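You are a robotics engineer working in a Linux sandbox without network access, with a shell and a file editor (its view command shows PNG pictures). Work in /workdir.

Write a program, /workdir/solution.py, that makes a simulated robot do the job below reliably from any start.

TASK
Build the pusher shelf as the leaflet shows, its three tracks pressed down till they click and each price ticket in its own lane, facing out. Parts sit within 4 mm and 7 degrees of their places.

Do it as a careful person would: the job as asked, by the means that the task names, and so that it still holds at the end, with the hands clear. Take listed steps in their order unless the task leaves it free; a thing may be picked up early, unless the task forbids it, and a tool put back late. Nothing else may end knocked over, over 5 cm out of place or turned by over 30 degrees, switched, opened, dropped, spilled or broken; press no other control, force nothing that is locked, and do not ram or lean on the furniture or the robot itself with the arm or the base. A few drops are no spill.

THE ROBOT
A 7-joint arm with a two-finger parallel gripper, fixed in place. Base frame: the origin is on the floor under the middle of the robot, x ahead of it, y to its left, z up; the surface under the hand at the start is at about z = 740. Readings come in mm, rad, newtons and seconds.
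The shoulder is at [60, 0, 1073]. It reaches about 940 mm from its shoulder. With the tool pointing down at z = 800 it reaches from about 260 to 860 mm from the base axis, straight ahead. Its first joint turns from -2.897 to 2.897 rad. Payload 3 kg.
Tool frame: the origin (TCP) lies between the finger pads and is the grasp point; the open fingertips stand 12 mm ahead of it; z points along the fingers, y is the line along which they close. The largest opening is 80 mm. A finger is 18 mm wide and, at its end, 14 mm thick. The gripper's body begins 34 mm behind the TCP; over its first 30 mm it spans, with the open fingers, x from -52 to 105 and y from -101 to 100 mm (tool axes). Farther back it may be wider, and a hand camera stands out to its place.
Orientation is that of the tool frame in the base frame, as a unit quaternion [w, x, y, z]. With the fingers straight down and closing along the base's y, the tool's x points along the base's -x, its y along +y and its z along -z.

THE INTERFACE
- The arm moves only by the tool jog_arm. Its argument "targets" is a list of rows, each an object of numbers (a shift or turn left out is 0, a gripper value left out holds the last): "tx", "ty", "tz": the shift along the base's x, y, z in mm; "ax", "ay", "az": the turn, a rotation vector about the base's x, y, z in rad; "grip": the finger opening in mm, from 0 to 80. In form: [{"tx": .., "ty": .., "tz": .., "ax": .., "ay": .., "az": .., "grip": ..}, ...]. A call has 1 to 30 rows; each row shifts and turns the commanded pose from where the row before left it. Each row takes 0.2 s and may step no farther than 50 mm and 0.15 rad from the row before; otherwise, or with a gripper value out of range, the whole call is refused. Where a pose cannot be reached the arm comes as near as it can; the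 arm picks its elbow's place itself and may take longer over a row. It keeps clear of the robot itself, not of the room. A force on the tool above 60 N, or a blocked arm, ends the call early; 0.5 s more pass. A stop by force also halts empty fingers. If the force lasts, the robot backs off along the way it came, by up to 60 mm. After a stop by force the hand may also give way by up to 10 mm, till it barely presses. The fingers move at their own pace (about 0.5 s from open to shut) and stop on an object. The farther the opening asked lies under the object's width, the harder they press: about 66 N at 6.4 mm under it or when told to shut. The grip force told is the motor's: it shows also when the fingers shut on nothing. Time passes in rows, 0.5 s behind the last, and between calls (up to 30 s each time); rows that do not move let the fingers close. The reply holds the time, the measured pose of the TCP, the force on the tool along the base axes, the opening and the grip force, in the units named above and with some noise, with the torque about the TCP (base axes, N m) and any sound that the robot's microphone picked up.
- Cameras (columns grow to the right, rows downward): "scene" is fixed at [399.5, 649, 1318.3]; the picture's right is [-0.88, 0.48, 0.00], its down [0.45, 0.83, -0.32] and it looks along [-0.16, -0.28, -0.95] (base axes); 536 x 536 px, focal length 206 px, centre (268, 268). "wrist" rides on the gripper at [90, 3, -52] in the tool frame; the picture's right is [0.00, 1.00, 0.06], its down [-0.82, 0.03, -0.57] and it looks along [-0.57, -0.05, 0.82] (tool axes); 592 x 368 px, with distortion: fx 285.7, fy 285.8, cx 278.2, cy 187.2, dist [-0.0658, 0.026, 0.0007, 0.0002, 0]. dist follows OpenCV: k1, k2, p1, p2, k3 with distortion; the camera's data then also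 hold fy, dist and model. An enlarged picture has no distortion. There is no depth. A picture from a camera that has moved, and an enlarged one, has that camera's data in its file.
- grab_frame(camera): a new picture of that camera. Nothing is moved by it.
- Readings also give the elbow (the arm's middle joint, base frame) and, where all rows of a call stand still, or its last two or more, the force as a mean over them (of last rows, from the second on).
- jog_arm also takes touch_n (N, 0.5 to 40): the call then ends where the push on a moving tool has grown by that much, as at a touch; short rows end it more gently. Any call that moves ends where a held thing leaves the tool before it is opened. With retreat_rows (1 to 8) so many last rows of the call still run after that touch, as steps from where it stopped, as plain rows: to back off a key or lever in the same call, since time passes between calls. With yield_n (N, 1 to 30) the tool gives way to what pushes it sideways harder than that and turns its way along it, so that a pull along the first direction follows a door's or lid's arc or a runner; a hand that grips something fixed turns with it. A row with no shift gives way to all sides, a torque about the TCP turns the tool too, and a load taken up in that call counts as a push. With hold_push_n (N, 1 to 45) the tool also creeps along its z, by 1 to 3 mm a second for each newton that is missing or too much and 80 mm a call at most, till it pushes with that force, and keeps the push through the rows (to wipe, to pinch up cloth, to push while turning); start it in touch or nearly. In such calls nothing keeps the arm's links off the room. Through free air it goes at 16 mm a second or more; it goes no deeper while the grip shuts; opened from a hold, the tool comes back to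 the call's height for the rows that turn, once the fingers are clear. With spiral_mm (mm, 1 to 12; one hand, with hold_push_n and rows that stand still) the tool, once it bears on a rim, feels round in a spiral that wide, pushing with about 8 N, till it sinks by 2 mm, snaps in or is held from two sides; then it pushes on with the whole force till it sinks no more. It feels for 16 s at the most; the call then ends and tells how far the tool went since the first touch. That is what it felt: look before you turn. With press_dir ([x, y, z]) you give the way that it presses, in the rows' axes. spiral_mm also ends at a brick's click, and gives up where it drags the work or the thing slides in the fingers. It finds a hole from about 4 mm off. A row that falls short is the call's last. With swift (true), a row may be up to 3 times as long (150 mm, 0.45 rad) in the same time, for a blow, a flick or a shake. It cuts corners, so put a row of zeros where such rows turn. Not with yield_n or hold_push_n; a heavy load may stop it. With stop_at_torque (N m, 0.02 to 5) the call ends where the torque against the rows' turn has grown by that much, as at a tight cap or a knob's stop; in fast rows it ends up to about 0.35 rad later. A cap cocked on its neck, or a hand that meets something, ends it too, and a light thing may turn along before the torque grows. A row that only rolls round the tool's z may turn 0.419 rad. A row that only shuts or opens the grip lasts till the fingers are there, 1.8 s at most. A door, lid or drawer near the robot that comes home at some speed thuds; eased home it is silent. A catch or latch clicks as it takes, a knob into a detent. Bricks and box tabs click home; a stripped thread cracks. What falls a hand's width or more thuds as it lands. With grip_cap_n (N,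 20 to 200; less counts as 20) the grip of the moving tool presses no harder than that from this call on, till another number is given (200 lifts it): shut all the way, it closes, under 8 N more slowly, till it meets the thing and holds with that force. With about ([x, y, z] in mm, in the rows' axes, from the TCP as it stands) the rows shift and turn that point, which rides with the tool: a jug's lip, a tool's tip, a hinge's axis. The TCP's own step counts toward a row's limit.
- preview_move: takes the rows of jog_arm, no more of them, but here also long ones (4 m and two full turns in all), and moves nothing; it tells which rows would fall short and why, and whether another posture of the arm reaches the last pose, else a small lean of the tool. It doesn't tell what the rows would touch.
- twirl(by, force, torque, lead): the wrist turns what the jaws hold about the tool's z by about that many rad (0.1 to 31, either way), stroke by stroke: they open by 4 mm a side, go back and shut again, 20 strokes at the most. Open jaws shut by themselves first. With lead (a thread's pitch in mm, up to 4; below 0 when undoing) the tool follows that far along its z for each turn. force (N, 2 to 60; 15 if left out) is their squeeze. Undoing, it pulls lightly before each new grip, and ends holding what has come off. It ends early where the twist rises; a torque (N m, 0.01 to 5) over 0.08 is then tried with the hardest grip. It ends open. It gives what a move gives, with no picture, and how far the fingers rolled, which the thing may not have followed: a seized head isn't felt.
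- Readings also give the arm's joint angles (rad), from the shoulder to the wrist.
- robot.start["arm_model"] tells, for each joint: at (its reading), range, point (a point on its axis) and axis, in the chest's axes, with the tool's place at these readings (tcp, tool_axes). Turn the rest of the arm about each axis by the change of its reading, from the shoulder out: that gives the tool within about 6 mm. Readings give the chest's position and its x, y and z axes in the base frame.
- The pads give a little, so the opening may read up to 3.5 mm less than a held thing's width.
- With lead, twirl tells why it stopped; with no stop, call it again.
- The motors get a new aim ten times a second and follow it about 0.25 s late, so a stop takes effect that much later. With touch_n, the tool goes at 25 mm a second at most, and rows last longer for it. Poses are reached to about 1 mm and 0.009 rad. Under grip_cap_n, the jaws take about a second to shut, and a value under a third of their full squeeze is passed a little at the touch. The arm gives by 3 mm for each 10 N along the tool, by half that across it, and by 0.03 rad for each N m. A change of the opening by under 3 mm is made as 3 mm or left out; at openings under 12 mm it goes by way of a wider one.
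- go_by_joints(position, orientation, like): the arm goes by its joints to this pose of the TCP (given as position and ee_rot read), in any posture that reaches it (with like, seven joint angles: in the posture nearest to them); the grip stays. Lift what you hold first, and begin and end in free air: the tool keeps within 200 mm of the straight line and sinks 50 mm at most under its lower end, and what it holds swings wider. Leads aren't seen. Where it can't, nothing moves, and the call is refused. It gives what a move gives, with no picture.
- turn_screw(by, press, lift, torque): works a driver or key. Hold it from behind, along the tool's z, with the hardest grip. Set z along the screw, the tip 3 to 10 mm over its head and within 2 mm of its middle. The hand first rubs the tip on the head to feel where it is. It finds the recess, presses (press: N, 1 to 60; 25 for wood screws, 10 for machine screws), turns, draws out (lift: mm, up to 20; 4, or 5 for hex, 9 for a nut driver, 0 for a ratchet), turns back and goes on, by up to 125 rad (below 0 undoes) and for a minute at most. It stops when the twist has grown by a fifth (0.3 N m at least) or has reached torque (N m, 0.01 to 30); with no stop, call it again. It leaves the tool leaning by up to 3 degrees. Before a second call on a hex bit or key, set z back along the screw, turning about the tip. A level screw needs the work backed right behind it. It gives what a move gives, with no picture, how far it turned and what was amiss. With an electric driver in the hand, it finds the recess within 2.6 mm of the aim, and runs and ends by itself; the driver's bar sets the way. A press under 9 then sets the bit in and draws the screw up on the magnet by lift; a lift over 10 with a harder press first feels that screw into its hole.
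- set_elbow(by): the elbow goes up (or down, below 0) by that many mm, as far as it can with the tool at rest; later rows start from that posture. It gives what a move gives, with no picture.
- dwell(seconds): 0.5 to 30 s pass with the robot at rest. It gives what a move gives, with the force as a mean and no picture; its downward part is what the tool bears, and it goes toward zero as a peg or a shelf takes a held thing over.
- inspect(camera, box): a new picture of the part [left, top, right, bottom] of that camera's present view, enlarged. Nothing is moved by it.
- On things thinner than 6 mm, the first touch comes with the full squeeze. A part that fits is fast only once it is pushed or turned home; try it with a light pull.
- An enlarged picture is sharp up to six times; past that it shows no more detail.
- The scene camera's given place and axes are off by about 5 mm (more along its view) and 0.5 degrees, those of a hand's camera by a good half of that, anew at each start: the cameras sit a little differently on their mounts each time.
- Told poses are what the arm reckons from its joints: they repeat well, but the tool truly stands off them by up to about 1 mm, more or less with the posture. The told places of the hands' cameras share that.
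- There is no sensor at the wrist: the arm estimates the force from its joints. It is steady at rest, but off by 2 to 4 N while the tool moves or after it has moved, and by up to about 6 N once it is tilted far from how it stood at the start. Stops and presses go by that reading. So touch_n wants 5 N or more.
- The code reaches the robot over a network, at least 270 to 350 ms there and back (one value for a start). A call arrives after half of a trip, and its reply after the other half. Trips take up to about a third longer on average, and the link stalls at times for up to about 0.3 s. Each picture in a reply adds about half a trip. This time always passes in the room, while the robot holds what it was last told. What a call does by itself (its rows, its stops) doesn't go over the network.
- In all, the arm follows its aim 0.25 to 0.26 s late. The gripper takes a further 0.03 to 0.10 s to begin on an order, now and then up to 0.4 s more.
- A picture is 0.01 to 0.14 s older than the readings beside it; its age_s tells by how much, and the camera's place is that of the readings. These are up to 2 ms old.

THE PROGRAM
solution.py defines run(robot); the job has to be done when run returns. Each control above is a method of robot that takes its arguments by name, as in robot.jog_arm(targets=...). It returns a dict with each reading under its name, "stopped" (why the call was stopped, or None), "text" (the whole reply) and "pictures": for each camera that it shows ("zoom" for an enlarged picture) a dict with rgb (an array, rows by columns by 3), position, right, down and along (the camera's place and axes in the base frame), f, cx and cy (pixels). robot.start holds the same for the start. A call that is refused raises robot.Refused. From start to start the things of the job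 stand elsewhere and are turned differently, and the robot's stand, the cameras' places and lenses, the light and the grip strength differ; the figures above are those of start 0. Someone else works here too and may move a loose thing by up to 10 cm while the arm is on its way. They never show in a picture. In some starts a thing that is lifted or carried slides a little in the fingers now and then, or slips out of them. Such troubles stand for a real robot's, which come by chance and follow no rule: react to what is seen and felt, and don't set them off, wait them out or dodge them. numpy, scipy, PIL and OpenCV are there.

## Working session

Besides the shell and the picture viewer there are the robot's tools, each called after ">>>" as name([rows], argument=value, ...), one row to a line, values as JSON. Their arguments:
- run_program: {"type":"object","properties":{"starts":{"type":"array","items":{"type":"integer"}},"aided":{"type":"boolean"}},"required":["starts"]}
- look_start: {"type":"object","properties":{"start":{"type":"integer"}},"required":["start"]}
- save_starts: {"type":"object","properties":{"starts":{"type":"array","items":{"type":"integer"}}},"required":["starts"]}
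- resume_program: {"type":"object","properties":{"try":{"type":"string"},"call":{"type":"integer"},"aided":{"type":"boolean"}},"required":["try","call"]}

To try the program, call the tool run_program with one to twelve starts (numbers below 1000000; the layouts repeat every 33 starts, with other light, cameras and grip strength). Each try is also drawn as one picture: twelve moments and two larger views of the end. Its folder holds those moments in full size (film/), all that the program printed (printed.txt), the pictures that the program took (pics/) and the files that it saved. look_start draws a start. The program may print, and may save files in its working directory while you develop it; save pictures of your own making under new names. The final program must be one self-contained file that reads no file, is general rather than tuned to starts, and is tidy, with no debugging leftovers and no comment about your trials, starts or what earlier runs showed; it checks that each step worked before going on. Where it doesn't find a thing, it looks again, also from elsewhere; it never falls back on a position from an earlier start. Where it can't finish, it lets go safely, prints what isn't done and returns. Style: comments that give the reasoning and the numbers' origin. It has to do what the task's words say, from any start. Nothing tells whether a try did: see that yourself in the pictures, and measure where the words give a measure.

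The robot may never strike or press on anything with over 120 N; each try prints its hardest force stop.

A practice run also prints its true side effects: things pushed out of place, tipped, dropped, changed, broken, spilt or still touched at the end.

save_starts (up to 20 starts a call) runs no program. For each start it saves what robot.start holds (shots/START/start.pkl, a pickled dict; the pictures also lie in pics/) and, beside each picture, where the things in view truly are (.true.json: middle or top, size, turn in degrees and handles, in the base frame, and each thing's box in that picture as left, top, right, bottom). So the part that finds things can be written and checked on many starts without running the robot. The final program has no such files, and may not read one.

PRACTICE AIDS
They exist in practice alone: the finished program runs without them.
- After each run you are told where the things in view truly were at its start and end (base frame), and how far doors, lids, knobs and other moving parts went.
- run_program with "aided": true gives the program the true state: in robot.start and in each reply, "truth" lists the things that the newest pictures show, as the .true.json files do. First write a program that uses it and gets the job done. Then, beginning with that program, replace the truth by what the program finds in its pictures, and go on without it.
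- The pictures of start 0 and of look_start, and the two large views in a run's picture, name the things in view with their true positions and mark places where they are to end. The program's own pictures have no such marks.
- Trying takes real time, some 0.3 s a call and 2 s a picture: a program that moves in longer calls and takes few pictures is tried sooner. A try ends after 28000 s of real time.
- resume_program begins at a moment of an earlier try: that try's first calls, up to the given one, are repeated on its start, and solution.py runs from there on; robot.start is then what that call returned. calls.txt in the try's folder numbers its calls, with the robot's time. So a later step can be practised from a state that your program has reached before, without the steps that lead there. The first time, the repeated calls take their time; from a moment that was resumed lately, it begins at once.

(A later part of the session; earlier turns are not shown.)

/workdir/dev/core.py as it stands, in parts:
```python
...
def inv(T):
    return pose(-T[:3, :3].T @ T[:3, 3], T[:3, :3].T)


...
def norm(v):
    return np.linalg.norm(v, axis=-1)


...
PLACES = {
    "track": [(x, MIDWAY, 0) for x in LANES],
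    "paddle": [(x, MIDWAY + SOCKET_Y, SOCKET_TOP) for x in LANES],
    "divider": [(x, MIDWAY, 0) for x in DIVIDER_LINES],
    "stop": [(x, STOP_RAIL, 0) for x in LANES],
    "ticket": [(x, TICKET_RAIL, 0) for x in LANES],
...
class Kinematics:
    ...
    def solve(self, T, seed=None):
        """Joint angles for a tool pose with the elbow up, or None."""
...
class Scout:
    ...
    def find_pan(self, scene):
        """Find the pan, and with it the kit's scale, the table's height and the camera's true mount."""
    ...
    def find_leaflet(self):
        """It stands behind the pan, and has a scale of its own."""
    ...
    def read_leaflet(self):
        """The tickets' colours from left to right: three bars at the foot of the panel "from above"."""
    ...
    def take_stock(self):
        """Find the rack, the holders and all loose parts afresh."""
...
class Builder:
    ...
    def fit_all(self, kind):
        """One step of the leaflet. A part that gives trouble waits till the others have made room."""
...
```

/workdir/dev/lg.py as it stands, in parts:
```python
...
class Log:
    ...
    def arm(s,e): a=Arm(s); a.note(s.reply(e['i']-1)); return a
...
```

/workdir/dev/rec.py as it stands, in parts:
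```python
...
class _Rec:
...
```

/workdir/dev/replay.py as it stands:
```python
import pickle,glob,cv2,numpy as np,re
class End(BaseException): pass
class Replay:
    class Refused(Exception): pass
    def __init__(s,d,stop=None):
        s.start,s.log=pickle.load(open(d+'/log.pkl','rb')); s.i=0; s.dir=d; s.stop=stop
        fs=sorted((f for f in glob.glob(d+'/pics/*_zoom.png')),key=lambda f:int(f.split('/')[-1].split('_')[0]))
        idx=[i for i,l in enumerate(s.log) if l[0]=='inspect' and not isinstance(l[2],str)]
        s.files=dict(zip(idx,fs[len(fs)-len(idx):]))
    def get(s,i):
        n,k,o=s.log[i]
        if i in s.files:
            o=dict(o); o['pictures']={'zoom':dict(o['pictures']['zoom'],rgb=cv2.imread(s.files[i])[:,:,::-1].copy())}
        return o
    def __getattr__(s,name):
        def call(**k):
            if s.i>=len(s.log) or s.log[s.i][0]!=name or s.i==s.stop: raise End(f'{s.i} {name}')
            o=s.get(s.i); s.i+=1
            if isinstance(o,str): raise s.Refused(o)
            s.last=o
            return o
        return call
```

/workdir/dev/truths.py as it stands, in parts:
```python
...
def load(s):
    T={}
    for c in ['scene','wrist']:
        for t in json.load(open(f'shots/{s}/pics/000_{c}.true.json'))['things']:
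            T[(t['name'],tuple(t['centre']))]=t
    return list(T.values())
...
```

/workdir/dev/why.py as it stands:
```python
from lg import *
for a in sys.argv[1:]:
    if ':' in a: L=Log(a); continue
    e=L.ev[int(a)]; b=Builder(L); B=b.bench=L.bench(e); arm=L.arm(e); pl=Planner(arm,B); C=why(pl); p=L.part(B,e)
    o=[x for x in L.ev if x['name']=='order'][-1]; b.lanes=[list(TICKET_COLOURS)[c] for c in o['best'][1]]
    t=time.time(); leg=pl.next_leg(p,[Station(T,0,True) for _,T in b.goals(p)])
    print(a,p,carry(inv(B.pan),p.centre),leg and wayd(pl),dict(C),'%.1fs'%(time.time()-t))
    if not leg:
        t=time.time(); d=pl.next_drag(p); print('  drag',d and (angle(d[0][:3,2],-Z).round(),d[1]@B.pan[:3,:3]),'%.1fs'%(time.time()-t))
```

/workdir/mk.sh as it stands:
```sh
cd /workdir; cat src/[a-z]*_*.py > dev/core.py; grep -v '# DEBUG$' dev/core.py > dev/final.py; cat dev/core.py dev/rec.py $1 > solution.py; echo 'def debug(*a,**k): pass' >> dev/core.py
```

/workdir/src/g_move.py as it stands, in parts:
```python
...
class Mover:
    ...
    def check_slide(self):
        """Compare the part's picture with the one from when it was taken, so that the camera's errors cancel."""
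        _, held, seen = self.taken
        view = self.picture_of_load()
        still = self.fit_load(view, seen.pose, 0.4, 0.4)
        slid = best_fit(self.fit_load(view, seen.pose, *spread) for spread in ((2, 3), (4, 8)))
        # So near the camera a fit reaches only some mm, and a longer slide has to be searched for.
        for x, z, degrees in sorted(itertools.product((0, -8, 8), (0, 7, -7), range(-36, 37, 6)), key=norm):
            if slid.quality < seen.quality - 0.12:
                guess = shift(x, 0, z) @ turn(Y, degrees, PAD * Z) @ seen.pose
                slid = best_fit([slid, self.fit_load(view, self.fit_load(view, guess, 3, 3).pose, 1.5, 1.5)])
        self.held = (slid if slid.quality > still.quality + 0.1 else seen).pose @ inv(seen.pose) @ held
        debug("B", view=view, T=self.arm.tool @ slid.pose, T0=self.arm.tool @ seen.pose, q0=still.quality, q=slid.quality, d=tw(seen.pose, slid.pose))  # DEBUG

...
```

```bash
cd /workdir; cat >> dev/why.py <<'E'
    elif '-q' in os.environ.get('O',''):
        for w in pl.way: print('   ',arm.kinematics.solve(w[3]),w[3][:3,3])
E
sed -i '1a import os' dev/why.py; O=-q python dev/why.py 14:125 191; cat > /tmp/y.py <<'E'
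import sys; sys.path.insert(0,'dev')
from lg import *
L=Log('14:125'); K=L.arm(L.ev[191]).kinematics; print(K.low,K.high)
for a,b,_ in L.ev[191]['legs']: print(K.solve(a),K.solve(b))
for i in range(545,557):
    if 'joint angles' in L.log[i][2]: print(i,np.array(L.log[i][2]['joint angles']),np.array(L.log[i][2]['position']))
E
python /tmp/y.py
```

```text
191 green ticket [ 262.5 -165.9    7. ] 62:11>12(3) {'start-lift': 15, 'start-ok': 27, 'pan-ok': 7, 'pan-hand': 2, 'pan-ik': 4, 'pan-fing': 10} 0.6s
    [ 0.2  0.2 -0.   2.8 -0.2  0.4 -0.2] [387.3  48.7 791.5]
    [0.9 0.2 0.  2.7 0.2 0.4 0.2] [261.3 281.1 796.5]
[-2.8 -1.6 -2.8  0.8 -2.8 -0.5 -3.5] [2.8 1.6 2.8 2.9 2.8 3.  2. ]
[ 0.8  0.2 -0.6  2.8  2.4  0.3  0.5] [ 0.9  0.2 -0.   2.7 -2.5  0.2 -0.4]
545 [ 1.2  0.2 -0.9  2.8  2.3  0.3  0.7] [385.2  48.  800.6]
546 [ 1.2  0.3 -0.9  2.8  2.4  0.4  0.7] [385.3  48.6 793. ]
547 [ 1.2  0.3 -0.9  2.8  2.4  0.4  0.7] [385.3  48.5 793.1]
549 [ 1.2  0.2 -0.9  2.8  2.3  0.3  0.6] [385.1  48.  810.4]
550 [ 1.1 -0.  -0.9  3.   0.3  0.2  0.4] [380.5  68.5 823.3]
551 [ 0.8  0.  -0.6  3.  -0.1 -0.1 -1.5] [386.5  78.  824.8]
552 [ 1.2  0.1 -1.1  3.  -0.8 -0.4 -2.8] [370.3 127.4 843.3]
553 [ 1.2  0.1 -1.1  3.  -0.8 -0.4 -2.8] [370.3 127.5 843.4]
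554 [ 1.2  0.1 -1.1  3.  -0.8 -0.4 -2.8] [370.3 127.5 843.4]
555 [ 1.2  0.1 -1.1  3.  -0.8 -0.4 -2.8] [370.3 127.5 843.4]
556 [ 1.2  0.1 -1.1  3.  -0.8 -0.4 -2.8] [370.3 127.5 843.4]
```

View /tmp/a.png

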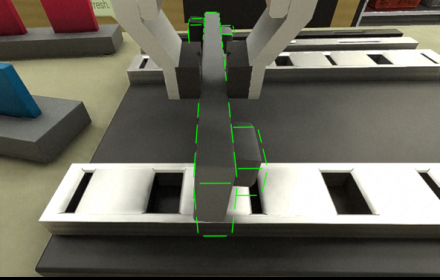

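```bash
cd /workdir; sed -i 's/itertools.product((0, -8, 8), (0, 7, -7), range(-36, 37, 6))/itertools.product((0, -7, 7), range(-6, 19, 6), range(-24, 25, 6))/' src/g_move.py
cat > dev/inject.py <<'E'

# ---- development only: lets parts go in mid-haul ----
_INJ = dict(track=1, paddle=1, divider=2, stop=2, ticket=2)
_debug0 = debug; _S = {}
def debug(name, **k):
    _debug0(name, **k)
    if name == 'builder':
        rng = _S['rng'] = np.random.default_rng(int(k['builder'].arm.camera['f'] * 10))
        _S['when'] = {kind: set(rng.choice(len(PLACES[kind]), n, replace=False).tolist()) for kind, n in _INJ.items()}; _S['seen'] = []
    if name == 'haul':
        p = _G['b'].mover.load
        if p not in _S['seen']:
            n = sum(q.kind == p.kind for q in _S['seen']); _S['seen'].append(p)
            if n in _S['when'].get(p.kind, ()): _S['row'] = int(_S['rng'].uniform(0.05, 0.98) * k['n'])
_get0 = _Rec.__getattr__
def _get(s, name):
    f = _get0(s, name)
    def call(**k):
        if name == 'jog_arm' and 'row' in _S:
            rows = k['targets'] = [dict(r) for r in k['targets']]
            if _S['row'] < len(rows):
                i = _S.pop('row'); rows[i]['grip'] = float(min(_G['b'].arm.opening + 14, 80)); del rows[i + 5:]
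                f(**k); _debug0('INJECT')
                return dict(f(targets=[{'grip': 0.0}]), stopped='left the tool')
            _S['row'] -= len(rows)
        return f(**k)
    return call
_Rec.__getattr__ = _get
def _build(self):
    s = self.scout; s.find_pan(self.scene); s.find_leaflet(); self.lanes = s.read_leaflet(); s.take_stock()
    for kind in PLACES: self.fit_all(kind)
Builder.build = _build
_print0 = print
def print(*a):
    if not any(w in str(a[0]) for w in ('no way', 'slipped', 'missed', 'leaflet has', "fingers' way")): _print0(*a)
E
cat > dev/ep.py <<'E'
# compact story of each part that gave trouble
import sys,glob,pickle,numpy as np
for a in sys.argv[1:]:
  for d in sorted(glob.glob('runs/%03d_start%s'%(int(a.split(':')[0]),a.split(':')[1] if ':' in a else '*'))):
    try: ev=pickle.load(open(d+'/ev.pkl','rb'))
    except FileNotFoundError: continue
    print('==',d); line=[]; bad=False
    def where(e):
        T=np.linalg.inv(e['pan'])@e['found'][0]; n=T[2,0 if e['kind'] in('track','divider') else 1]
        return '(%.0f,%.0f,%.0f|%.0f)'%(*T[:3,3],np.degrees(np.arccos(min(abs(n),1))))
    for n,e in enumerate(ev+[dict(name='placed',end=1)]):
        k=e['name']; s=None
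        if k=='hunt': s=f'{n}H{e["kind"][:3]}'+(where(e) if e['found'] else '-'); bad=True
        elif k=='locate' and (bad or not e['found']): s=f'{n}L'+(where(e) if e['found'] else '-') if not e['found'] or np.linalg.norm(e['d'])>4 else None
        elif k=='plan': s=f'{n}[{e["way"]}]'; bad|=e['way'] is None
        elif k=='take': s='t%.0f/%.0f'%(e['short'],e['opening'])
        elif k=='lower': s='lo%.0f'%e['d'][2]
        elif k=='spiral': s='sp%.0f'%e['d'][2]; bad|=e['d'][2]>5
        elif k=='B' and 'settle' in e: s=f'{n}settle%.2f/%.2f'%tuple(e['settle']); bad=True
        elif k=='B' and e['q']>e['q0']+.1 and abs(e['d']).max()>3.5: s=f'{n}slid'+str(e['d'].round().astype(int).tolist()).replace(' ','')
        elif k=='drag': s='DRAG%.0f'%np.linalg.norm(e['by'])
        elif k in('TROUBLE','FORCE','short','INJECT'): s='!'+(e['what'][4:16] if k=='TROUBLE' else k); bad=True
        elif k=='stock' and n>20: s='STOCK'
        elif k=='click' and not e['ok']: s='NOCLICK'; bad=True
        elif k=='pan' and (abs(e['d']).max()>4 or e['q']<.45): s=f'pan{e["q"]:.2f}{e["d"].round()}'; bad=True
        elif k=='placed':
            if bad: print(' ',' '.join(line)[:520],'END' if 'end' in e else 'OK')
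            line=[]; bad=False
        if s and not (('None' in s or 'hand has' in s) and sum('None' in x for x in line[-4:])>1): line.append(s)
E
sh mk.sh dev/inject.py
```

```text
(no output)
```

>>> run_program(starts=[101,103,107,110])

```text
start 101: the program ran to its end; ended at 3232 s after 1391 calls; force stops 0; side effects: lane chuck on the floor; picture: runs/015_start101/film.png
truly, at the start (base frame, mm): lane divider middle [616.0, 348.0, 794.0], turned 97.0 degrees; lane divider middle [612.0, 381.0, 794.0], turned 97.0 degrees; lane divider middle [607.0, 414.0, 794.0], turned 97.0 degrees; lane divider middle [603.0, 447.0, 794.0], turned 97.0 degrees; pusher paddle middle [708.0, -255.0, 785.0], turned -90.0 degrees; pusher paddle middle [701.0, -171.0, 785.0], turned -85.0 degrees; pusher paddle middle [694.0, -88.0, 785.0], turned -85.0 degrees; lane stop middle [835.0, -213.0, 780.0], turned -86.0 degrees; lane stop middle [829.0, -130.0, 780.0], turned -86.0 degrees; lane stop middle [823.0, -46.0, 780.0], turned -86.0 degrees; chuck price ticket middle [577.0, -69.0, 773.0], turned 88.0 degrees; round price ticket middle [574.0, -153.0, 773.0], turned -90.0 degrees; lean price ticket middle [572.0, -236.0, 773.0], turned 88.0 degrees; pusher track middle [597.0, 494.0, 768.0], turned 97.0 degrees; pusher track middle [590.0, 545.0, 768.0], turned 97.0 degrees; pusher track middle [643.0, 680.0, 760.0], turned 98.0 degrees
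truly, at the end (base frame, mm): lane divider middle [650.0, 189.0, 798.0], turned -95.0 degrees; lane divider middle [657.0, 268.0, 798.0], turned -95.0 degrees; lane divider middle [691.0, 117.0, 794.0], turned 84.0 degrees; lane divider middle [642.0, 106.0, 798.0], turned -95.0 degrees; pusher paddle middle [705.0, 60.0, 813.0], turned -95.0 degrees; pusher paddle middle [712.0, 144.0, 811.0], turned 84.0 degrees; pusher paddle middle [719.0, 222.0, 811.0], turned -95.0 degrees; lane stop middle [528.0, 80.0, 784.0], turned 84.0 degrees; lane stop middle [535.0, 160.0, 784.0], turned 85.0 degrees; lane stop middle [542.0, 239.0, 784.0], turned -95.0 degrees; chuck price ticket middle [458.0, -203.0, 7.0], turned -17.0 degrees; round price ticket middle [509.0, 162.0, 776.0], turned -96.0 degrees; lean price ticket middle [501.0, 83.0, 776.0], turned -96.0 degrees; pusher track middle [646.0, 149.0, 772.0], turned -95.0 degrees; pusher track middle [654.0, 228.0, 772.0], turned -95.0 degrees; paddle holder middle [701.0, -171.0, 753.0], turned 94.0 degrees
red ticket: it is out of sight
blue ticket: it is out of sight
Not done: 1 divider(s) not fitted; 1 ticket(s) not fitted
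real 2286 cpu 310

start 103: the program ran to its end; ended at 6006 s after 2458 calls; force stops 1, the hardest at 65 N; side effects: lane holder was pushed out of place; picture: runs/015_start103/film.png
truly, at the start (base frame, mm): lane divider middle [626.0, 328.0, 808.0], turned 92.0 degrees; lane divider middle [624.0, 366.0, 808.0], turned 92.0 degrees; lane divider middle [623.0, 404.0, 808.0], turned 92.0 degrees; lane divider middle [621.0, 441.0, 808.0], turned 92.0 degrees; pusher paddle middle [610.0, -269.0, 798.0], turned -76.0 degrees; pusher paddle middle [596.0, -175.0, 798.0], turned -85.0 degrees; pusher paddle middle [581.0, -81.0, 798.0], turned 103.0 degrees; lane stop middle [468.0, -70.0, 792.0], turned 98.0 degrees; lane stop middle [482.0, -165.0, 792.0], turned 98.0 degrees; lane stop middle [496.0, -259.0, 792.0], turned -82.0 degrees; chuck price ticket middle [719.0, -301.0, 784.0], turned 98.0 degrees; round price ticket middle [706.0, -207.0, 784.0], turned 101.0 degrees; lean price ticket middle [693.0, -112.0, 784.0], turned -82.0 degrees; pusher track middle [619.0, 495.0, 778.0], turned 92.0 degrees; pusher track middle [617.0, 555.0, 778.0], turned 92.0 degrees; pusher track middle [571.0, 707.0, 765.0], turned -70.0 degrees
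truly, at the end (base frame, mm): lane divider middle [684.0, 304.0, 812.0], turned -102.0 degrees; lane divider middle [638.0, 36.0, 752.0], turned 95.0 degrees; lane divider middle [419.0, 258.0, 752.0], turned 36.0 degrees; lane divider middle [663.0, 211.0, 812.0], turned -102.0 degrees; pusher paddle middle [748.0, 243.0, 828.0], turned -100.0 degrees; pusher paddle middle [767.0, 332.0, 828.0], turned -103.0 degrees; lane stop middle [455.0, 77.0, 752.0], turned 165.0 degrees; lane stop middle [549.0, 287.0, 796.0], turned 78.0 degrees; lane stop middle [495.0, -259.0, 792.0], turned -82.0 degrees; chuck price ticket middle [520.0, 294.0, 788.0], turned -102.0 degrees; round price ticket middle [500.0, 205.0, 788.0], turned -103.0 degrees; lean price ticket middle [705.0, -214.0, 784.0], turned -81.0 degrees; pusher track middle [655.0, 171.0, 782.0], turned -102.0 degrees; ticket holder middle [704.0, -213.0, 761.0], turned 97.0 degrees; paddle holder middle [596.0, -175.0, 761.0], turned 99.0 degrees; stop holder middle [481.0, -165.0, 761.0], turned -82.0 degrees
stop: it is out of sight
stop: it is out of sight
stop: it is out of sight
stop: it is out of sight
stop: it is out of sight
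Not done: 1 paddle(s) not fitted; 1 divider(s) not fitted; 2 stop(s) not fitted; 1 ticket(s) not fitted
real 4829 cpu 697

start 107: the program ran to its end; ended at 3360 s after 1540 calls; force stops 0; side effects: lane holder hangs over the edge; picture: runs/015_start107/film.png
truly, at the start (base frame, mm): lane divider middle [543.0, 148.0, 791.0], turned 90.0 degrees; lane divider middle [543.0, 181.0, 791.0], turned 90.0 degrees; lane divider middle [543.0, 214.0, 791.0], turned 90.0 degrees; lane divider middle [544.0, 247.0, 791.0], turned 90.0 degrees; pusher paddle middle [659.0, -407.0, 782.0], turned 98.0 degrees; pusher paddle middle [653.0, -324.0, 782.0], turned -90.0 degrees; pusher paddle middle [646.0, -241.0, 782.0], turned -86.0 degrees; lane stop middle [512.0, -257.0, 777.0], turned 101.0 degrees; lane stop middle [527.0, -339.0, 777.0], turned 103.0 degrees; lane stop middle [542.0, -420.0, 777.0], turned 100.0 degrees; chuck price ticket middle [744.0, -283.0, 770.0], turned -80.0 degrees; lean price ticket middle [759.0, -365.0, 770.0], turned -80.0 degrees; round price ticket middle [774.0, -446.0, 770.0], turned -80.0 degrees; pusher track middle [544.0, 294.0, 765.0], turned 90.0 degrees; pusher track middle [544.0, 346.0, 765.0], turned 90.0 degrees; pusher track middle [515.0, 461.0, 758.0], turned 90.0 degrees
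truly, at the end (base frame, mm): lane divider middle [716.0, -183.0, 795.0], turned -86.0 degrees; lane divider middle [710.0, -104.0, 795.0], turned -86.0 degrees; lane divider middle [543.0, 322.0, 761.0], turned 180.0 degrees; lane divider middle [801.0, 270.0, 742.0], turned 103.0 degrees; pusher paddle middle [778.0, -135.0, 808.0], turned 94.0 degrees; pusher paddle middle [772.0, -56.0, 808.0], turned -86.0 degrees; pusher paddle middle [767.0, 23.0, 808.0], turned 94.0 degrees; lane stop middle [596.0, -69.0, 781.0], turned 94.0 degrees; lane stop middle [590.0, 10.0, 781.0], turned 94.0 degrees; lane stop middle [602.0, -148.0, 781.0], turned -86.0 degrees; chuck price ticket middle [564.0, 8.0, 773.0], turned -86.0 degrees; lean price ticket middle [570.0, -71.0, 773.0], turned -85.0 degrees; round price ticket middle [576.0, -150.0, 773.0], turned -86.0 degrees; pusher track middle [713.0, -140.0, 768.0], turned -86.0 degrees; pusher track middle [707.0, -61.0, 768.0], turned -86.0 degrees; pusher track middle [701.0, 18.0, 768.0], turned -86.0 degrees
divider: it is out of sight
stop: it can't be made out
Not done: 2 divider(s) not fitted
real 2338 cpu 334

start 110: the program ran to its end; ended at 5158 s after 2147 calls; force stops 0; side effects: lane holder was pushed out of place; picture: runs/015_start110/film.png
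truly, at the start (base frame, mm): lane divider middle [603.0, 406.0, 786.0], turned 114.0 degrees; lane divider middle [589.0, 438.0, 786.0], turned 114.0 degrees; lane divider middle [575.0, 469.0, 786.0], turned 114.0 degrees; lane divider middle [562.0, 501.0, 786.0], turned 114.0 degrees; pusher paddle middle [605.0, -49.0, 777.0], turned -77.0 degrees; pusher paddle middle [617.0, -135.0, 777.0], turned 98.0 degrees; pusher paddle middle [630.0, -221.0, 777.0], turned 98.0 degrees; lane stop middle [504.0, -61.0, 772.0], turned 98.0 degrees; lane stop middle [517.0, -147.0, 772.0], turned 98.0 degrees; lane stop middle [529.0, -233.0, 772.0], turned 98.0 degrees; chuck price ticket middle [715.0, -77.0, 764.0], turned -74.0 degrees; round price ticket middle [738.0, -161.0, 764.0], turned -74.0 degrees; lean price ticket middle [762.0, -244.0, 764.0], turned 106.0 degrees; pusher track middle [542.0, 546.0, 759.0], turned 114.0 degrees; pusher track middle [520.0, 596.0, 759.0], turned 114.0 degrees; pusher track middle [452.0, 655.0, 753.0], turned 114.0 degrees
truly, at the end (base frame, mm): lane divider middle [559.0, 392.0, 790.0], turned -82.0 degrees; lane divider middle [351.0, 274.0, 735.0], turned -146.0 degrees; lane divider middle [603.0, 314.0, 785.0], turned -82.0 degrees; lane divider middle [569.0, 321.0, 793.0], turned -82.0 degrees; pusher paddle middle [621.0, 446.0, 804.0], turned -83.0 degrees; pusher paddle middle [633.0, 369.0, 806.0], turned -82.0 degrees; pusher paddle middle [641.0, 287.0, 807.0], turned -82.0 degrees; lane stop middle [477.0, 247.0, 775.0], turned -73.0 degrees; lane stop middle [511.0, 188.0, 749.0], turned -90.0 degrees; lane stop middle [529.0, -233.0, 772.0], turned 98.0 degrees; chuck price ticket middle [515.0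, 131.0, 737.0], turned -170.0 degrees; round price ticket middle [458.0, 147.0, 737.0], turned -83.0 degrees; lean price ticket middle [762.0, -244.0, 764.0], turned 106.0 degrees; pusher track middle [565.0, 355.0, 763.0], turned -82.0 degrees; pusher track middle [553.0, 437.0, 763.0], turned -82.0 degrees; pusher track middle [576.0, 273.0, 763.0], turned -82.0 degrees
stop: it is out of sight
stop: it is out of sight
stop: it is out of sight
stop: it is out of sight
stop: it is out of sight
stop: it is out of sight
stop: it is out of sight
red ticket: it is out of sight
red ticket: it is out of sight
red ticket: it is out of sight
red ticket: it is out of sight
red ticket: it is out of sight
red ticket: it is out of sight
Not done: 1 divider(s) not fitted; 2 stop(s) not fitted; 3 ticket(s) not fitted
real 4106 cpu 850
```

```bash
cd /workdir; python dev/ep.py 15
```

```text
== runs/015_start101
  16[34:22>24f(2) 18:38>52s(9)] t0/34 !INJECT 21Htra(-172,-10,-13|30) 26[18:22>38s(4)] t2/18 30slid[1,0,-1,0,4,1] lo-1 OK
  74[49:1>0s(0)] t0/48 !INJECT 79Hpad(150,129,-19|1) 83[~49:11>12f(2) 49:55>35s(7)] t0/48 90[49:55>35s(7)] t-4/48 lo0 OK
  111[~4:25>66f(10) 4:54>36s(5)] t4/17 !thing is in  117[4:24>66f(7) 4:54>36s(5)] t1/4 !INJECT 122Hdiv(-228,-38,-4|79) 127[None] !hand has no  132[4:0>0s(0)] t1/4 lo-1 OK
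  142[4:0>0s(0)] t0/4 !INJECT 147Hdiv(-310,-113,-2|1) 152[23:0>0f(2) 62:30>52f(4) 4:54>36s(5)] t-1/21 159[62:30>52f(4) 4:54>36s(5)] t0/61 165L- 166Hdiv(129,-81,93|69) 168[4:57>36s(7)] t-0/6 lo10 174settle0.62/0.00 pan0.74[-7.  1. -0.  1.] 176L(-77,-80,13|0) 180[62:36>46f(8) 4:54>36s(7)] t0/55 !fingers miss 183L(-52,-72,12|1) 185[56:36>46f(10) 4:54>36s(6)] t-0/53 189slid[3,-2,0,0,-1,-9] 191L- 192Hdiv(52,69,53|56) 194[None] !hand has no  198[~4:12>12s(6)] t3/4 lo-2 OK
  219[None] !hand has no  222[None] 250[57:24>24s(3)] t-0/56 !INJECT 255Hsto(281,191,-22|2) 260[~57:1>0f(1) 57:54>36s(7) 57:24>24s(3)] t-0/55 267[57:55>36s(8) 57:24>24s(3)] t-0/56 lo8 sp8 lo8 sp8 277slid[0,0,-9,2,0,0] 280[57:55>36s(11) 57:24>24s(3)] t-0/56 lo12 sp12 lo12 sp1 292[5:0>0s(0)] t0/4 lo-1 OK
  313[57:12>12s(3)] t-0/57 !INJECT 318Hsto(242,51,-22|0) 323[~57:1>0f(1) 57:54>36s(7) 5:0>0s(0)] t-0/55 330[57:55>36s(8) 5:0>0s(0)] t-1/56 lo1 338[5:0>0s(0)] t0/4 lo-2 OK
  350[None] !hand has no  356[55:2>0s(0)] t0/54 lo-1 OK
  368[55:11>12s(0)] t0/55 !INJECT 373Htic(188,-66,8|89) 378[None] DRAG50 384[None] DRAG20 DRAG50 393L(228,-104,-20|1) 397[~55:10>12f(2) 55:29>59s(6) 55:2>0s(0)] t0/54 405[55:29>59s(6) 55:2>0s(0)] t-0/54 lo11 sp2 416[55:1>0s(0)] t0/55 lo3 OK
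  428[8:0>2s(0) 55:10>12s(0)] t-0/8 !INJECT 433Htic- 434Htic- !s out of sig STOCK 445L- 446Htic- 447Htic- !s out of sig STOCK END
== runs/015_start103
  35[21:10>10s(0)] t0/21 !INJECT 40Htra(-112,-78,14|1) 44[13:12>12f(1) 21:52>38s(8)] t-0/13 51[21:52>38s(8)] t-0/21 lo1 OK
  74[56:1>0s(0)] t1/56 !INJECT 79Hpad(46,46,-8|2) 82[None] !hand has no  86[56:1>0s(0)] t1/56 lo-3 OK
  107[None] !hand has no  110[None] 141[4:11>0s(0)] t1/4 !INJECT 146Hdiv(-161,-52,38|18) 152[71:51>46f(9) 4:66>24s(6)] t0/0 !fingers miss 158[4:17>12s(1)] t1/4 lo-1 OK
  170[4:11>0s(0)] t0/4 !INJECT 175Hdiv(-199,-3,2|4) 180[69:36>46f(18) 4:46>45s(5)] t8/80 !thing is in  186[4:11>0s(0)] t-0/4 lo-1 OK
  199[26:5>0f(1) 71:0>0f(0) 71:30>52f(4) 4:66>24s(6)] t-2/26 203slid[1,0,1,0,6,0] 207[~71:2>0f(0) 71:30>52f(4) 4:66>24s(6)] t4/80 !thing is in  210L(-311,16,-9|6) 213[None] DRAG20 216L(-320,16,0|2) 219[None] 225L(-293,20,-4|2) 228[None] DRAG20 241[71:3>0f(4) 64:0>0f(1) 64:30>52f(5) 4:66>24s(6)] t-3/70 249[~64:0>0f(1) 64:30>52f(5) 4:66>24s(6)] t-1/63 253slid[-9,0,0,0,-1,-13] 257[64:30>52f(5) 4:66>24s(6)] t0/64 261slid[-16,4,-1,1,-3,-27] 263L(148,-94,107|69) 265[4:68>24s(6)] t0/4 lo-1 OK
  276[71:0>0f(1) 71:36>46f(4) 4:66>24s(6)] t-0/70 283[71:36>46f(4) 4:66>24s(6)] t-0/70 291[~4:0>0s(5)] t0/4 lo18 297settle0.74/0.91 sp12 lo12 300settle0.77/0.93 sp12 lo-3 pan0.12[-2.  2.  0. -1.] 306L(141,24,-14|90) 307[None] !hand has no  310[None] 320[65:12>12s(3)] t-0/65 !INJECT 325Hsto- 326Hsto- !s out of sig STOCK 356L(-67,21,71|87) 357L- 358Hsto- 359Hsto- !s out of sig STOCK 405L- 406Hsto- 407Hsto- !s out of sig STOCK 477[65:12>12s(3)] t-0/64 lo11 sp11 lo11 sp11 lo-0 pan0.02[-334. -249.   -0.  -41.] 492[65:12>1 OK
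  591L- 592Hsto- 593Hsto- !s out of sig STOCK 610L- 611Hsto- 612Hsto- !s out of sig STOCK 645[63:13>12s(0)] t0/63 lo-0 OK
  659[63:13>12s(0)] t1/62 !INJECT 664Htic(342,90,-17|30) 669[63:23>44s(11) 63:11>12s(0)] t3/62 lo-2 678[63:13>12s(0)] t-0/63 lo-1 OK
  691[63:1>0s(0)] t0/63 !INJECT 696Htic(261,-69,-5|29) 700[63:1>29f(4) 63:55>34s(6) 63:1>0s(0)] t-1/63 !FORCE !short 710[63:58>34s(7) 63:1>0s(0)] t9/80 !thing is in  715[63:55>34s(7) 63:1>0s(0)] t0/62 lo2 pan0.57[-73.  36.  -0.   0.] 724[63:13>12s(0)] t1/63 !short lo35 lo35 lo-0 pan0.30[ 9.  0. -0. -6.] 738[63:12>12s(1)] t-0/63 lo35 lo34 lo-0 pan0.32[ 9.  0.  0. -6.] 751[63:1>0s(3)] t0/63 !short lo35 lo35 lo-0 pan0.30[ 6.  0.  0. -6.] 765[9:1>0s(0)] t0/8 lo34 lo34 lo-0 pan0.29[ 5.  0.  0. -6.] 778[63:12>12s(3)] t0/63 END
== runs/015_start107
  17[18:29>60f(5) 26:0>0s(0)] t1/0 !fingers miss 23[18:0>0s(0)] t1/18 !INJECT 28Htra(-90,23,-6|90) 31[~26:7>12s(1)] t0/26 lo0 OK
  85[49:1>0s(0)] t0/48 !INJECT 90Hpad(272,-38,6|90) 93[49:1>0s(0)] t-0/49 lo-2 OK
  136[4:0>0s(0)] t-0/4 !INJECT 141Hdiv(-150,-123,-2|0) 144[61:36>46f(7) 4:54>36s(5)] t1/53 !fingers miss 147L(-291,-124,-5|79) 148[4:11>0s(0)] t-0/4 !INJECT 153Hdiv(-140,-36,-12|19) 157[~56:7>0f(6) 56:45>37f(5) 4:54>36s(5)] t-2/22 !fingers miss 160L(-120,-33,-0|5) 162[61:5>0f(1) 61:36>46f(5) 4:54>36s(5)] t-0/25 !fingers miss 165L(-108,-36,0|6) 166L(-107,-32,-1|5) 168[None] !hand has no  170L(-106,-28,-2|4) 172[None] 174L- 175Hdiv(-176,-159,-19|7) 176L(-114,-163,-22|0) 178[23:0>0f(2) 61:36>46f(6) 4:54>36s(5)] t-0/22 p OK
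  283[56:24>24s(3)] t-0/56 !INJECT 288Hsto(-8,-97,5|33) 291[56:11>45s(3) 56:24>24s(3)] t-1/56 295slid[0,-14,-6,-15,0,0] lo3 298L- 299Hsto(342,-190,-2|2) 301[56:2>0f(1) 56:45>45s(6) 56:24>24s(3)] t1/55 307L- 308Hsto- 309Hsto(-434,-219,-1|39) 310L- 311Hsto- 312Hsto(-469,-57,-13|26) 313L- 314Hsto- 315Hsto(-367,-248,-20|28) !an't be made STOCK 330[~56:1>0f(1) 56:45>45s(6) 56:24>24s(3)] t0/55 339[~56:45>45s(5) 56:24>24s(3)] t0/56 lo2 347[56:24>24s(3)] t-1/56 lo-2 OK
  385[None] !hand has no  391[55:13>12s(0)] t-0/54 lo-1 OK
  403[55:24>24s(4)] t0/55 !INJECT 408Htic(67,-126,26|90) 412[None] DRAG20 415L(53,-156,-19|5) 418[43:10>12f(2) 55:54>37s(8) 55:13>12s(3)] t0/42 424L(-467,-235,-1|1) 427[55:54>37s(8) 55:13>12s(3)] t-0/55 lo2 437[55:12>12s(3)] t-0/55 lo-1 OK
  449[8:13>14s(0) 55:13>12s(0)] t-0/7 !INJECT 454Htic(268,-32,-20|2) 458[~55:1>0f(4) 55:54>37s(8) 55:13>12s(0)] t0/54 467[55:32>61s(8) 55:24>24s(4)] t0/54 lo1 476[~55:24>24s(4)] t-1/55 lo-1 OK
== runs/015_start110
  43[19:0>0s(0)] t-0/19 !INJECT 48Htra(-112,19,1|0) 53[12:1>0f(0) 19:38>52s(12)] t-0/12 60[19:38>52s(12)] t-1/19 lo0 OK
  93[51:1>0s(0)] t-0/51 !INJECT 98Hpad(283,-10,0|90) 103[10:25>66s(6)] t-0/10 lo-0 OK
  114[None] !hand has no  119[4:24>66f(7) 4:66>24s(6)] t0/4 !INJECT 124Hdiv(-122,49,1|3) 128[~24:3>0f(2) 64:36>46f(6) 4:66>24s(6)] t-2/22 136[64:36>46f(6) 4:66>24s(6)] t-0/62 140slid[0,-8,1,0,0,-1] 142L(60,19,54|23) 144[~4:56>45s(16)] t0/11 147Hdiv(199,83,-19|17) 150[~58:9>0f(5) 58:45>37f(5) 4:66>24s(6)] t-4/56 156L(-471,44,-3|0) 157[~58:45>37f(5) 4:66>24s(6)] t1/55 161slid[1,-6,1,0,0,1] 163L(-34,-28,14|1) 165[72:1>0f(1) 64:36>46f(6) 4:66>24s(6)] t0/71 172[64:36>46f(10) 4:66>24s(6)] t-1/64 178L(50,9,39|28) 180[64:27> OK
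  220[4:0>0s(0)] t-0/4 !INJECT 225Hdiv(-275,-5,-1|9) 230[63:28>46f(5) 4:66>24s(6)] t1/0 !fingers miss 233L(-299,-16,-1|7) 237[24:7>0f(1) 64:30>52f(4) 4:66>24s(7)] t-4/23 243L(-413,39,-3|0) 245[64:30>52f(4) 4:66>24s(8)] t0/64 251L(135,-85,96|69) 252[4:57>36s(5) 4:0>0s(0)] t-1/4 lo1 261[4:0>0s(0)] t0/4 lo-1 OK
  283[24:17>0f(1) 64:30>52f(4) 4:66>24s(7)] t-3/23 290[64:30>52f(4) 4:66>24s(7)] t-0/64 298[~4:0>0s(5)] t0/4 lo26 lo25 305Hdiv(-204,26,-1|84) pan0.10[ 4. -3. -0.  0.] 308[4:5>0s(0)] t-0/4 lo29 lo28 316slid[0,21,10,22,0,0] pan0.09[ 2. -3. -0.  0.] 319[4:13>12s(0)] t-0/4 lo28 lo28 327slid[0,18,3,17,0,1] pan0.09[-2. -2.  0.  0.] 329L(-207,26,-1|85) 330[4:5>0s(0)] t-0/4 lo28 lo28 338slid[0,23,12,17,0,0] pan0.09[-1. -2.  0.  0.] 340L(-125,40,65|88) 341L(-112,41,0|79) 342[4:11>0s(0)] t-0/7 lo10 348settle0.60/0.80 sp11 lo11 OK
  382[59:12>12s(3)] t-0/58 !INJECT 387Hsto- 388Hsto(295,-182,-4|90) pan0.00[-0.  0. -0.  0.] 390L- 391Hsto- 392Hsto- !s out of sig STOCK 404L- 405Hsto- 406Hsto(-284,-21,-4|3) 407L- 408Hsto- 409Hsto(-282,-22,-5|44) 410L- 411Hsto- 412Hsto- !s out of sig STOCK 424L- 425Hsto- 426Hsto(-282,-21,-8|33) 427L- 428Hsto- 429Hsto- !s out of sig STOCK 448L- 449Hsto(-295,-57,21|62) 450L- 451Hsto- 452Hsto- !s out of sig STOCK 464L- 465Hsto- 466Hsto- !s out of sig STOCK 478L- 479Hsto- 480Hsto(-282,-21,-8|35) 481L- 482Hsto- 483Hsto-  END
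```

```bash
cd /workdir && ls && ls src dev && wc -l src/* && cat mk.sh && cat src/i_build.py
```

```text
dev
mk.sh
pics
runs
shots
solution.py
src
start0
dev:
an1.py
bench12.pkl
bench15.pkl
bench16.pkl
bench2.pkl
bench25.pkl
bench26.pkl
bench27.pkl
bench28.pkl
bench29.pkl
bench3.pkl
bench7.pkl
bench9.pkl
collect.py
core.py
core0.py
dims.py
dims2.py
dims3.py
ep.py
exp1.py
exp2.py
final.py
g.py
inject.py
lg.py
lines.py
meas.py
mont.py
mounts0.pkl
ortho.py
prep.py
raw12.pkl
raw15.pkl
raw16.pkl
raw2.pkl
raw25.pkl
raw26.pkl
raw27.pkl
raw28.pkl
raw29.pkl
raw3.pkl
raw7.pkl
raw9.pkl
rec.py
replay.py
see.py
sub.py
survey.py
t_cal.py
t_cal2.py
t_find.py
t_pan.py
t_plan.py
truths.py
viz.py
why.py
xlib.py

src:
a_geom.py
b_models.py
c_fit.py
d1_pan.py
d2_search.py
e_arm.py
f_plan.py
g_move.py
h_look.py
i_build.py
   192 src/a_geom.py
    86 src/b_models.py
   235 src/c_fit.py
    59 src/d1_pan.py
   278 src/d2_search.py
   166 src/e_arm.py
   372 src/f_plan.py
   262 src/g_move.py
   247 src/h_look.py
   148 src/i_build.py
  2045 total
cd /workdir; cat src/[a-z]*_*.py > dev/core.py; grep -v '# DEBUG$' dev/core.py > dev/final.py; cat dev/core.py dev/rec.py $1 > solution.py; echo 'def debug(*a,**k): pass' >> dev/core.py


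# ----------------------------------------------------------------------------
# The job
# ----------------------------------------------------------------------------

class Builder:
    TURNS = 9       # for each part of a step: a fallen divider may take four legs, and may fall again

    def __init__(self, robot):
        self.arm = Arm(robot)
        # Until the pan is measured, all that is known is about how high the table is.
        self.bench = Bench(shift(600, 0, 740 + PAN_HEIGHT), 1.0)
        self.mover = Mover(self.arm, self.bench)
        self.planner = self.mover.planner
        self.scout = Scout(self.mover)
        self.scene = View(robot.start["pictures"]["scene"], np.eye(4))
        self.lanes = []     # the tickets' colours, from left to right

    def distance_out(self, part):
        return norm(part.centre - self.bench.pan[:3, 3])

    def open_places(self, part):
        """The places that the part may take. They are filled from the far side, so that none is reached over."""
        taken = [other.place for other in self.bench.of_kind(part.kind)]
        numbers = [self.lanes.index(part.colour)] if part.kind == "ticket" else range(len(PLACES[part.kind]))
        store = np.mean([T[:3, 3] for T in self.bench.slots(part.kind) or [part.pose]], 0)
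        return sorted((number for number in numbers if number not in taken),
                      key=lambda number: -norm(self.bench.place(part.kind, number)[:3, 3] - store))

    def goals(self, part):
        """(number, pose) for each way in which the part would sit right."""
        yaws = (0, 180) if part.kind in ("paddle", "stop") else (0,)
        return [(number, self.bench.place(part.kind, number) @ turn(Z, yaw)) for number in self.open_places(part) for yaw in yaws]

    def urgency(self, part):
        """The order within a step; the least goes first."""
        if part.kind == "track":
            # Those that lie about go first, from the top down, while the rails are free to turn them on.
            return self.distance_out(part) if self.bench.in_slot(part) else -part.centre[2]
        if part.kind == "ticket":
            return self.lanes.index(part.colour) * np.sign(carry(inv(self.bench.pan), part.centre)[0])
        return self.distance_out(part)

    def check_place(self, part):
        """Look at a part, and note its place if it sits in one."""
        self.scout.locate(part)
        for number, T in self.goals(part):
            distance, degrees = apart(T @ pose(part.shape.centre), part.pose @ pose(part.shape.centre))
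            # The task allows 4 mm and 7 degrees; the rest is for the error of measuring. A click settles it.
            if (distance < 3.2 and degrees < 5.5) or (part.clicked and distance < 8):
                debug("placed", d=tw(T, part.pose))  # DEBUG
                part.place, part.pose = number, T
        return part.place is not None

    def click(self, track):
        """Press a track down with the shut fingers, harder and harder, until it is heard to click."""
        arm, before = self.arm, self.arm.snaps
        for y in (0, -50, 40, 0):
            if not track.clicked:
                tools = [self.bench.on(track.pose, 0, y, BAR_TOP) @ shift(z=12) @ turn(Z, yaw) @ DOWN for yaw in (90, 0, 180, -90)]
                tool = min(tools, key=lambda T: self.planner.strain(track, track.pose, T, 0))
                arm.grip(0)
                self.mover.travel(shift(z=20) @ tool)
                for force in (15, 28, 40):
                    if arm.snaps == before:
                        # The arm gives by 3 mm for each 10 N.
                        arm.glide(shift(z=-20) @ tool, 1.5, touch_n=force)
                if arm.snaps == before:
                    arm.push_down(45)
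                track.clicked = arm.snaps > before
                debug("click", ok=track.clicked, z=arm.tool[2, 3] - tool[2, 3])  # DEBUG
                arm.glide(shift(z=45) @ tool, 10)

    def advance(self, part):
        """Bring a part one leg nearer to its place."""
        bench = self.bench
        if bench.in_slot(part) and not part.tried and self.distance_out(part) > bench.scale * 160:
            bench.homes[part.kind].append(part.pose)
        places = self.open_places(part)
        leg = self.planner.next_leg(part, [Station(T, 4 * places.index(number), True) for number, T in self.goals(part)])
        debug("plan", part=str(part), way=leg and self.planner.way, T=part.pose)  # DEBUG
        before = self.arm.snaps
        if leg:
            part.tried.append(leg)
            try:
                self.mover.move(part, leg)
            except Dropped as trouble:
                print(f"{part}: {trouble}")
                part.pose = self.scout.hunt(part)
        elif not bench.in_slot(part) and (drag := self.planner.next_drag(part)):
            part.dragged += [part.centre, part.centre + drag[1]]
            self.mover.drag(part, *drag)
        else:
            raise Trouble("the hand has no way to bring it to its place")
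        part.clicked = part.kind == "track" and self.arm.snaps > before
        self.scout.check_pan()

    def fit_all(self, kind):
        """One step of the leaflet. A part that gives trouble waits till the others have made room."""
        setbacks, turns = collections.Counter(), self.TURNS * len(PLACES[kind])
        while turns > 0 and (loose := [part for part in self.bench.of_kind(kind) if part.place is None]):
            part = min(loose, key=lambda part: (setbacks[part], self.urgency(part)))
            try:
                while not self.check_place(part) and turns > 0:
                    turns -= 1
                    self.advance(part)
                if kind == "track" and part.place is not None:
                    self.click(part)
            except Trouble as trouble:
                print(f"{part}: {trouble}")
                debug("TROUBLE", what=str(trouble))  # DEBUG
                setbacks[part] += 1
                turns -= 1
                if isinstance(trouble, Missing):
                    turns -= 3
                    self.scout.take_stock()

    def undone(self, kind):
        """What is left of a step, in words."""
        fitted = [part for part in self.bench.of_kind(kind) if part.place is not None]
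        left = [f"{len(PLACES[kind]) - len(fitted)} {kind}(s) not fitted"] * (len(fitted) < len(PLACES[kind]))
        return left + [f"track {part.place + 1} not heard to click" for part in fitted if kind == "track" and not part.clicked]

    def build(self):
        scout = self.scout
        scout.find_pan(self.scene)
        scout.find_leaflet()
        self.lanes = scout.read_leaflet()
        print("The leaflet has the tickets, from the left:", ", ".join(self.lanes))
        scout.take_stock()
        for kind in PLACES:
            self.fit_all(kind)
            if sum(part.place is not None for part in self.bench.of_kind(kind)) < len(PLACES[kind]):
                raise Trouble(f"the later steps have to wait for the {kind}s")


def run(robot):
    builder = Builder(robot)
    debug("builder", builder=builder)  # DEBUG
    try:
        builder.build()
    except (Trouble, robot.Refused) as trouble:
        print("Stopped:", trouble)
    arm = builder.arm
    arm.glide(shift(z=max(builder.bench.table + 220 - arm.tool[2, 3], 0)) @ arm.tool)
    left = [line for kind in PLACES for line in builder.undone(kind)]
    print("Not done: " + "; ".join(left) if left else "The shelf is built.")
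```

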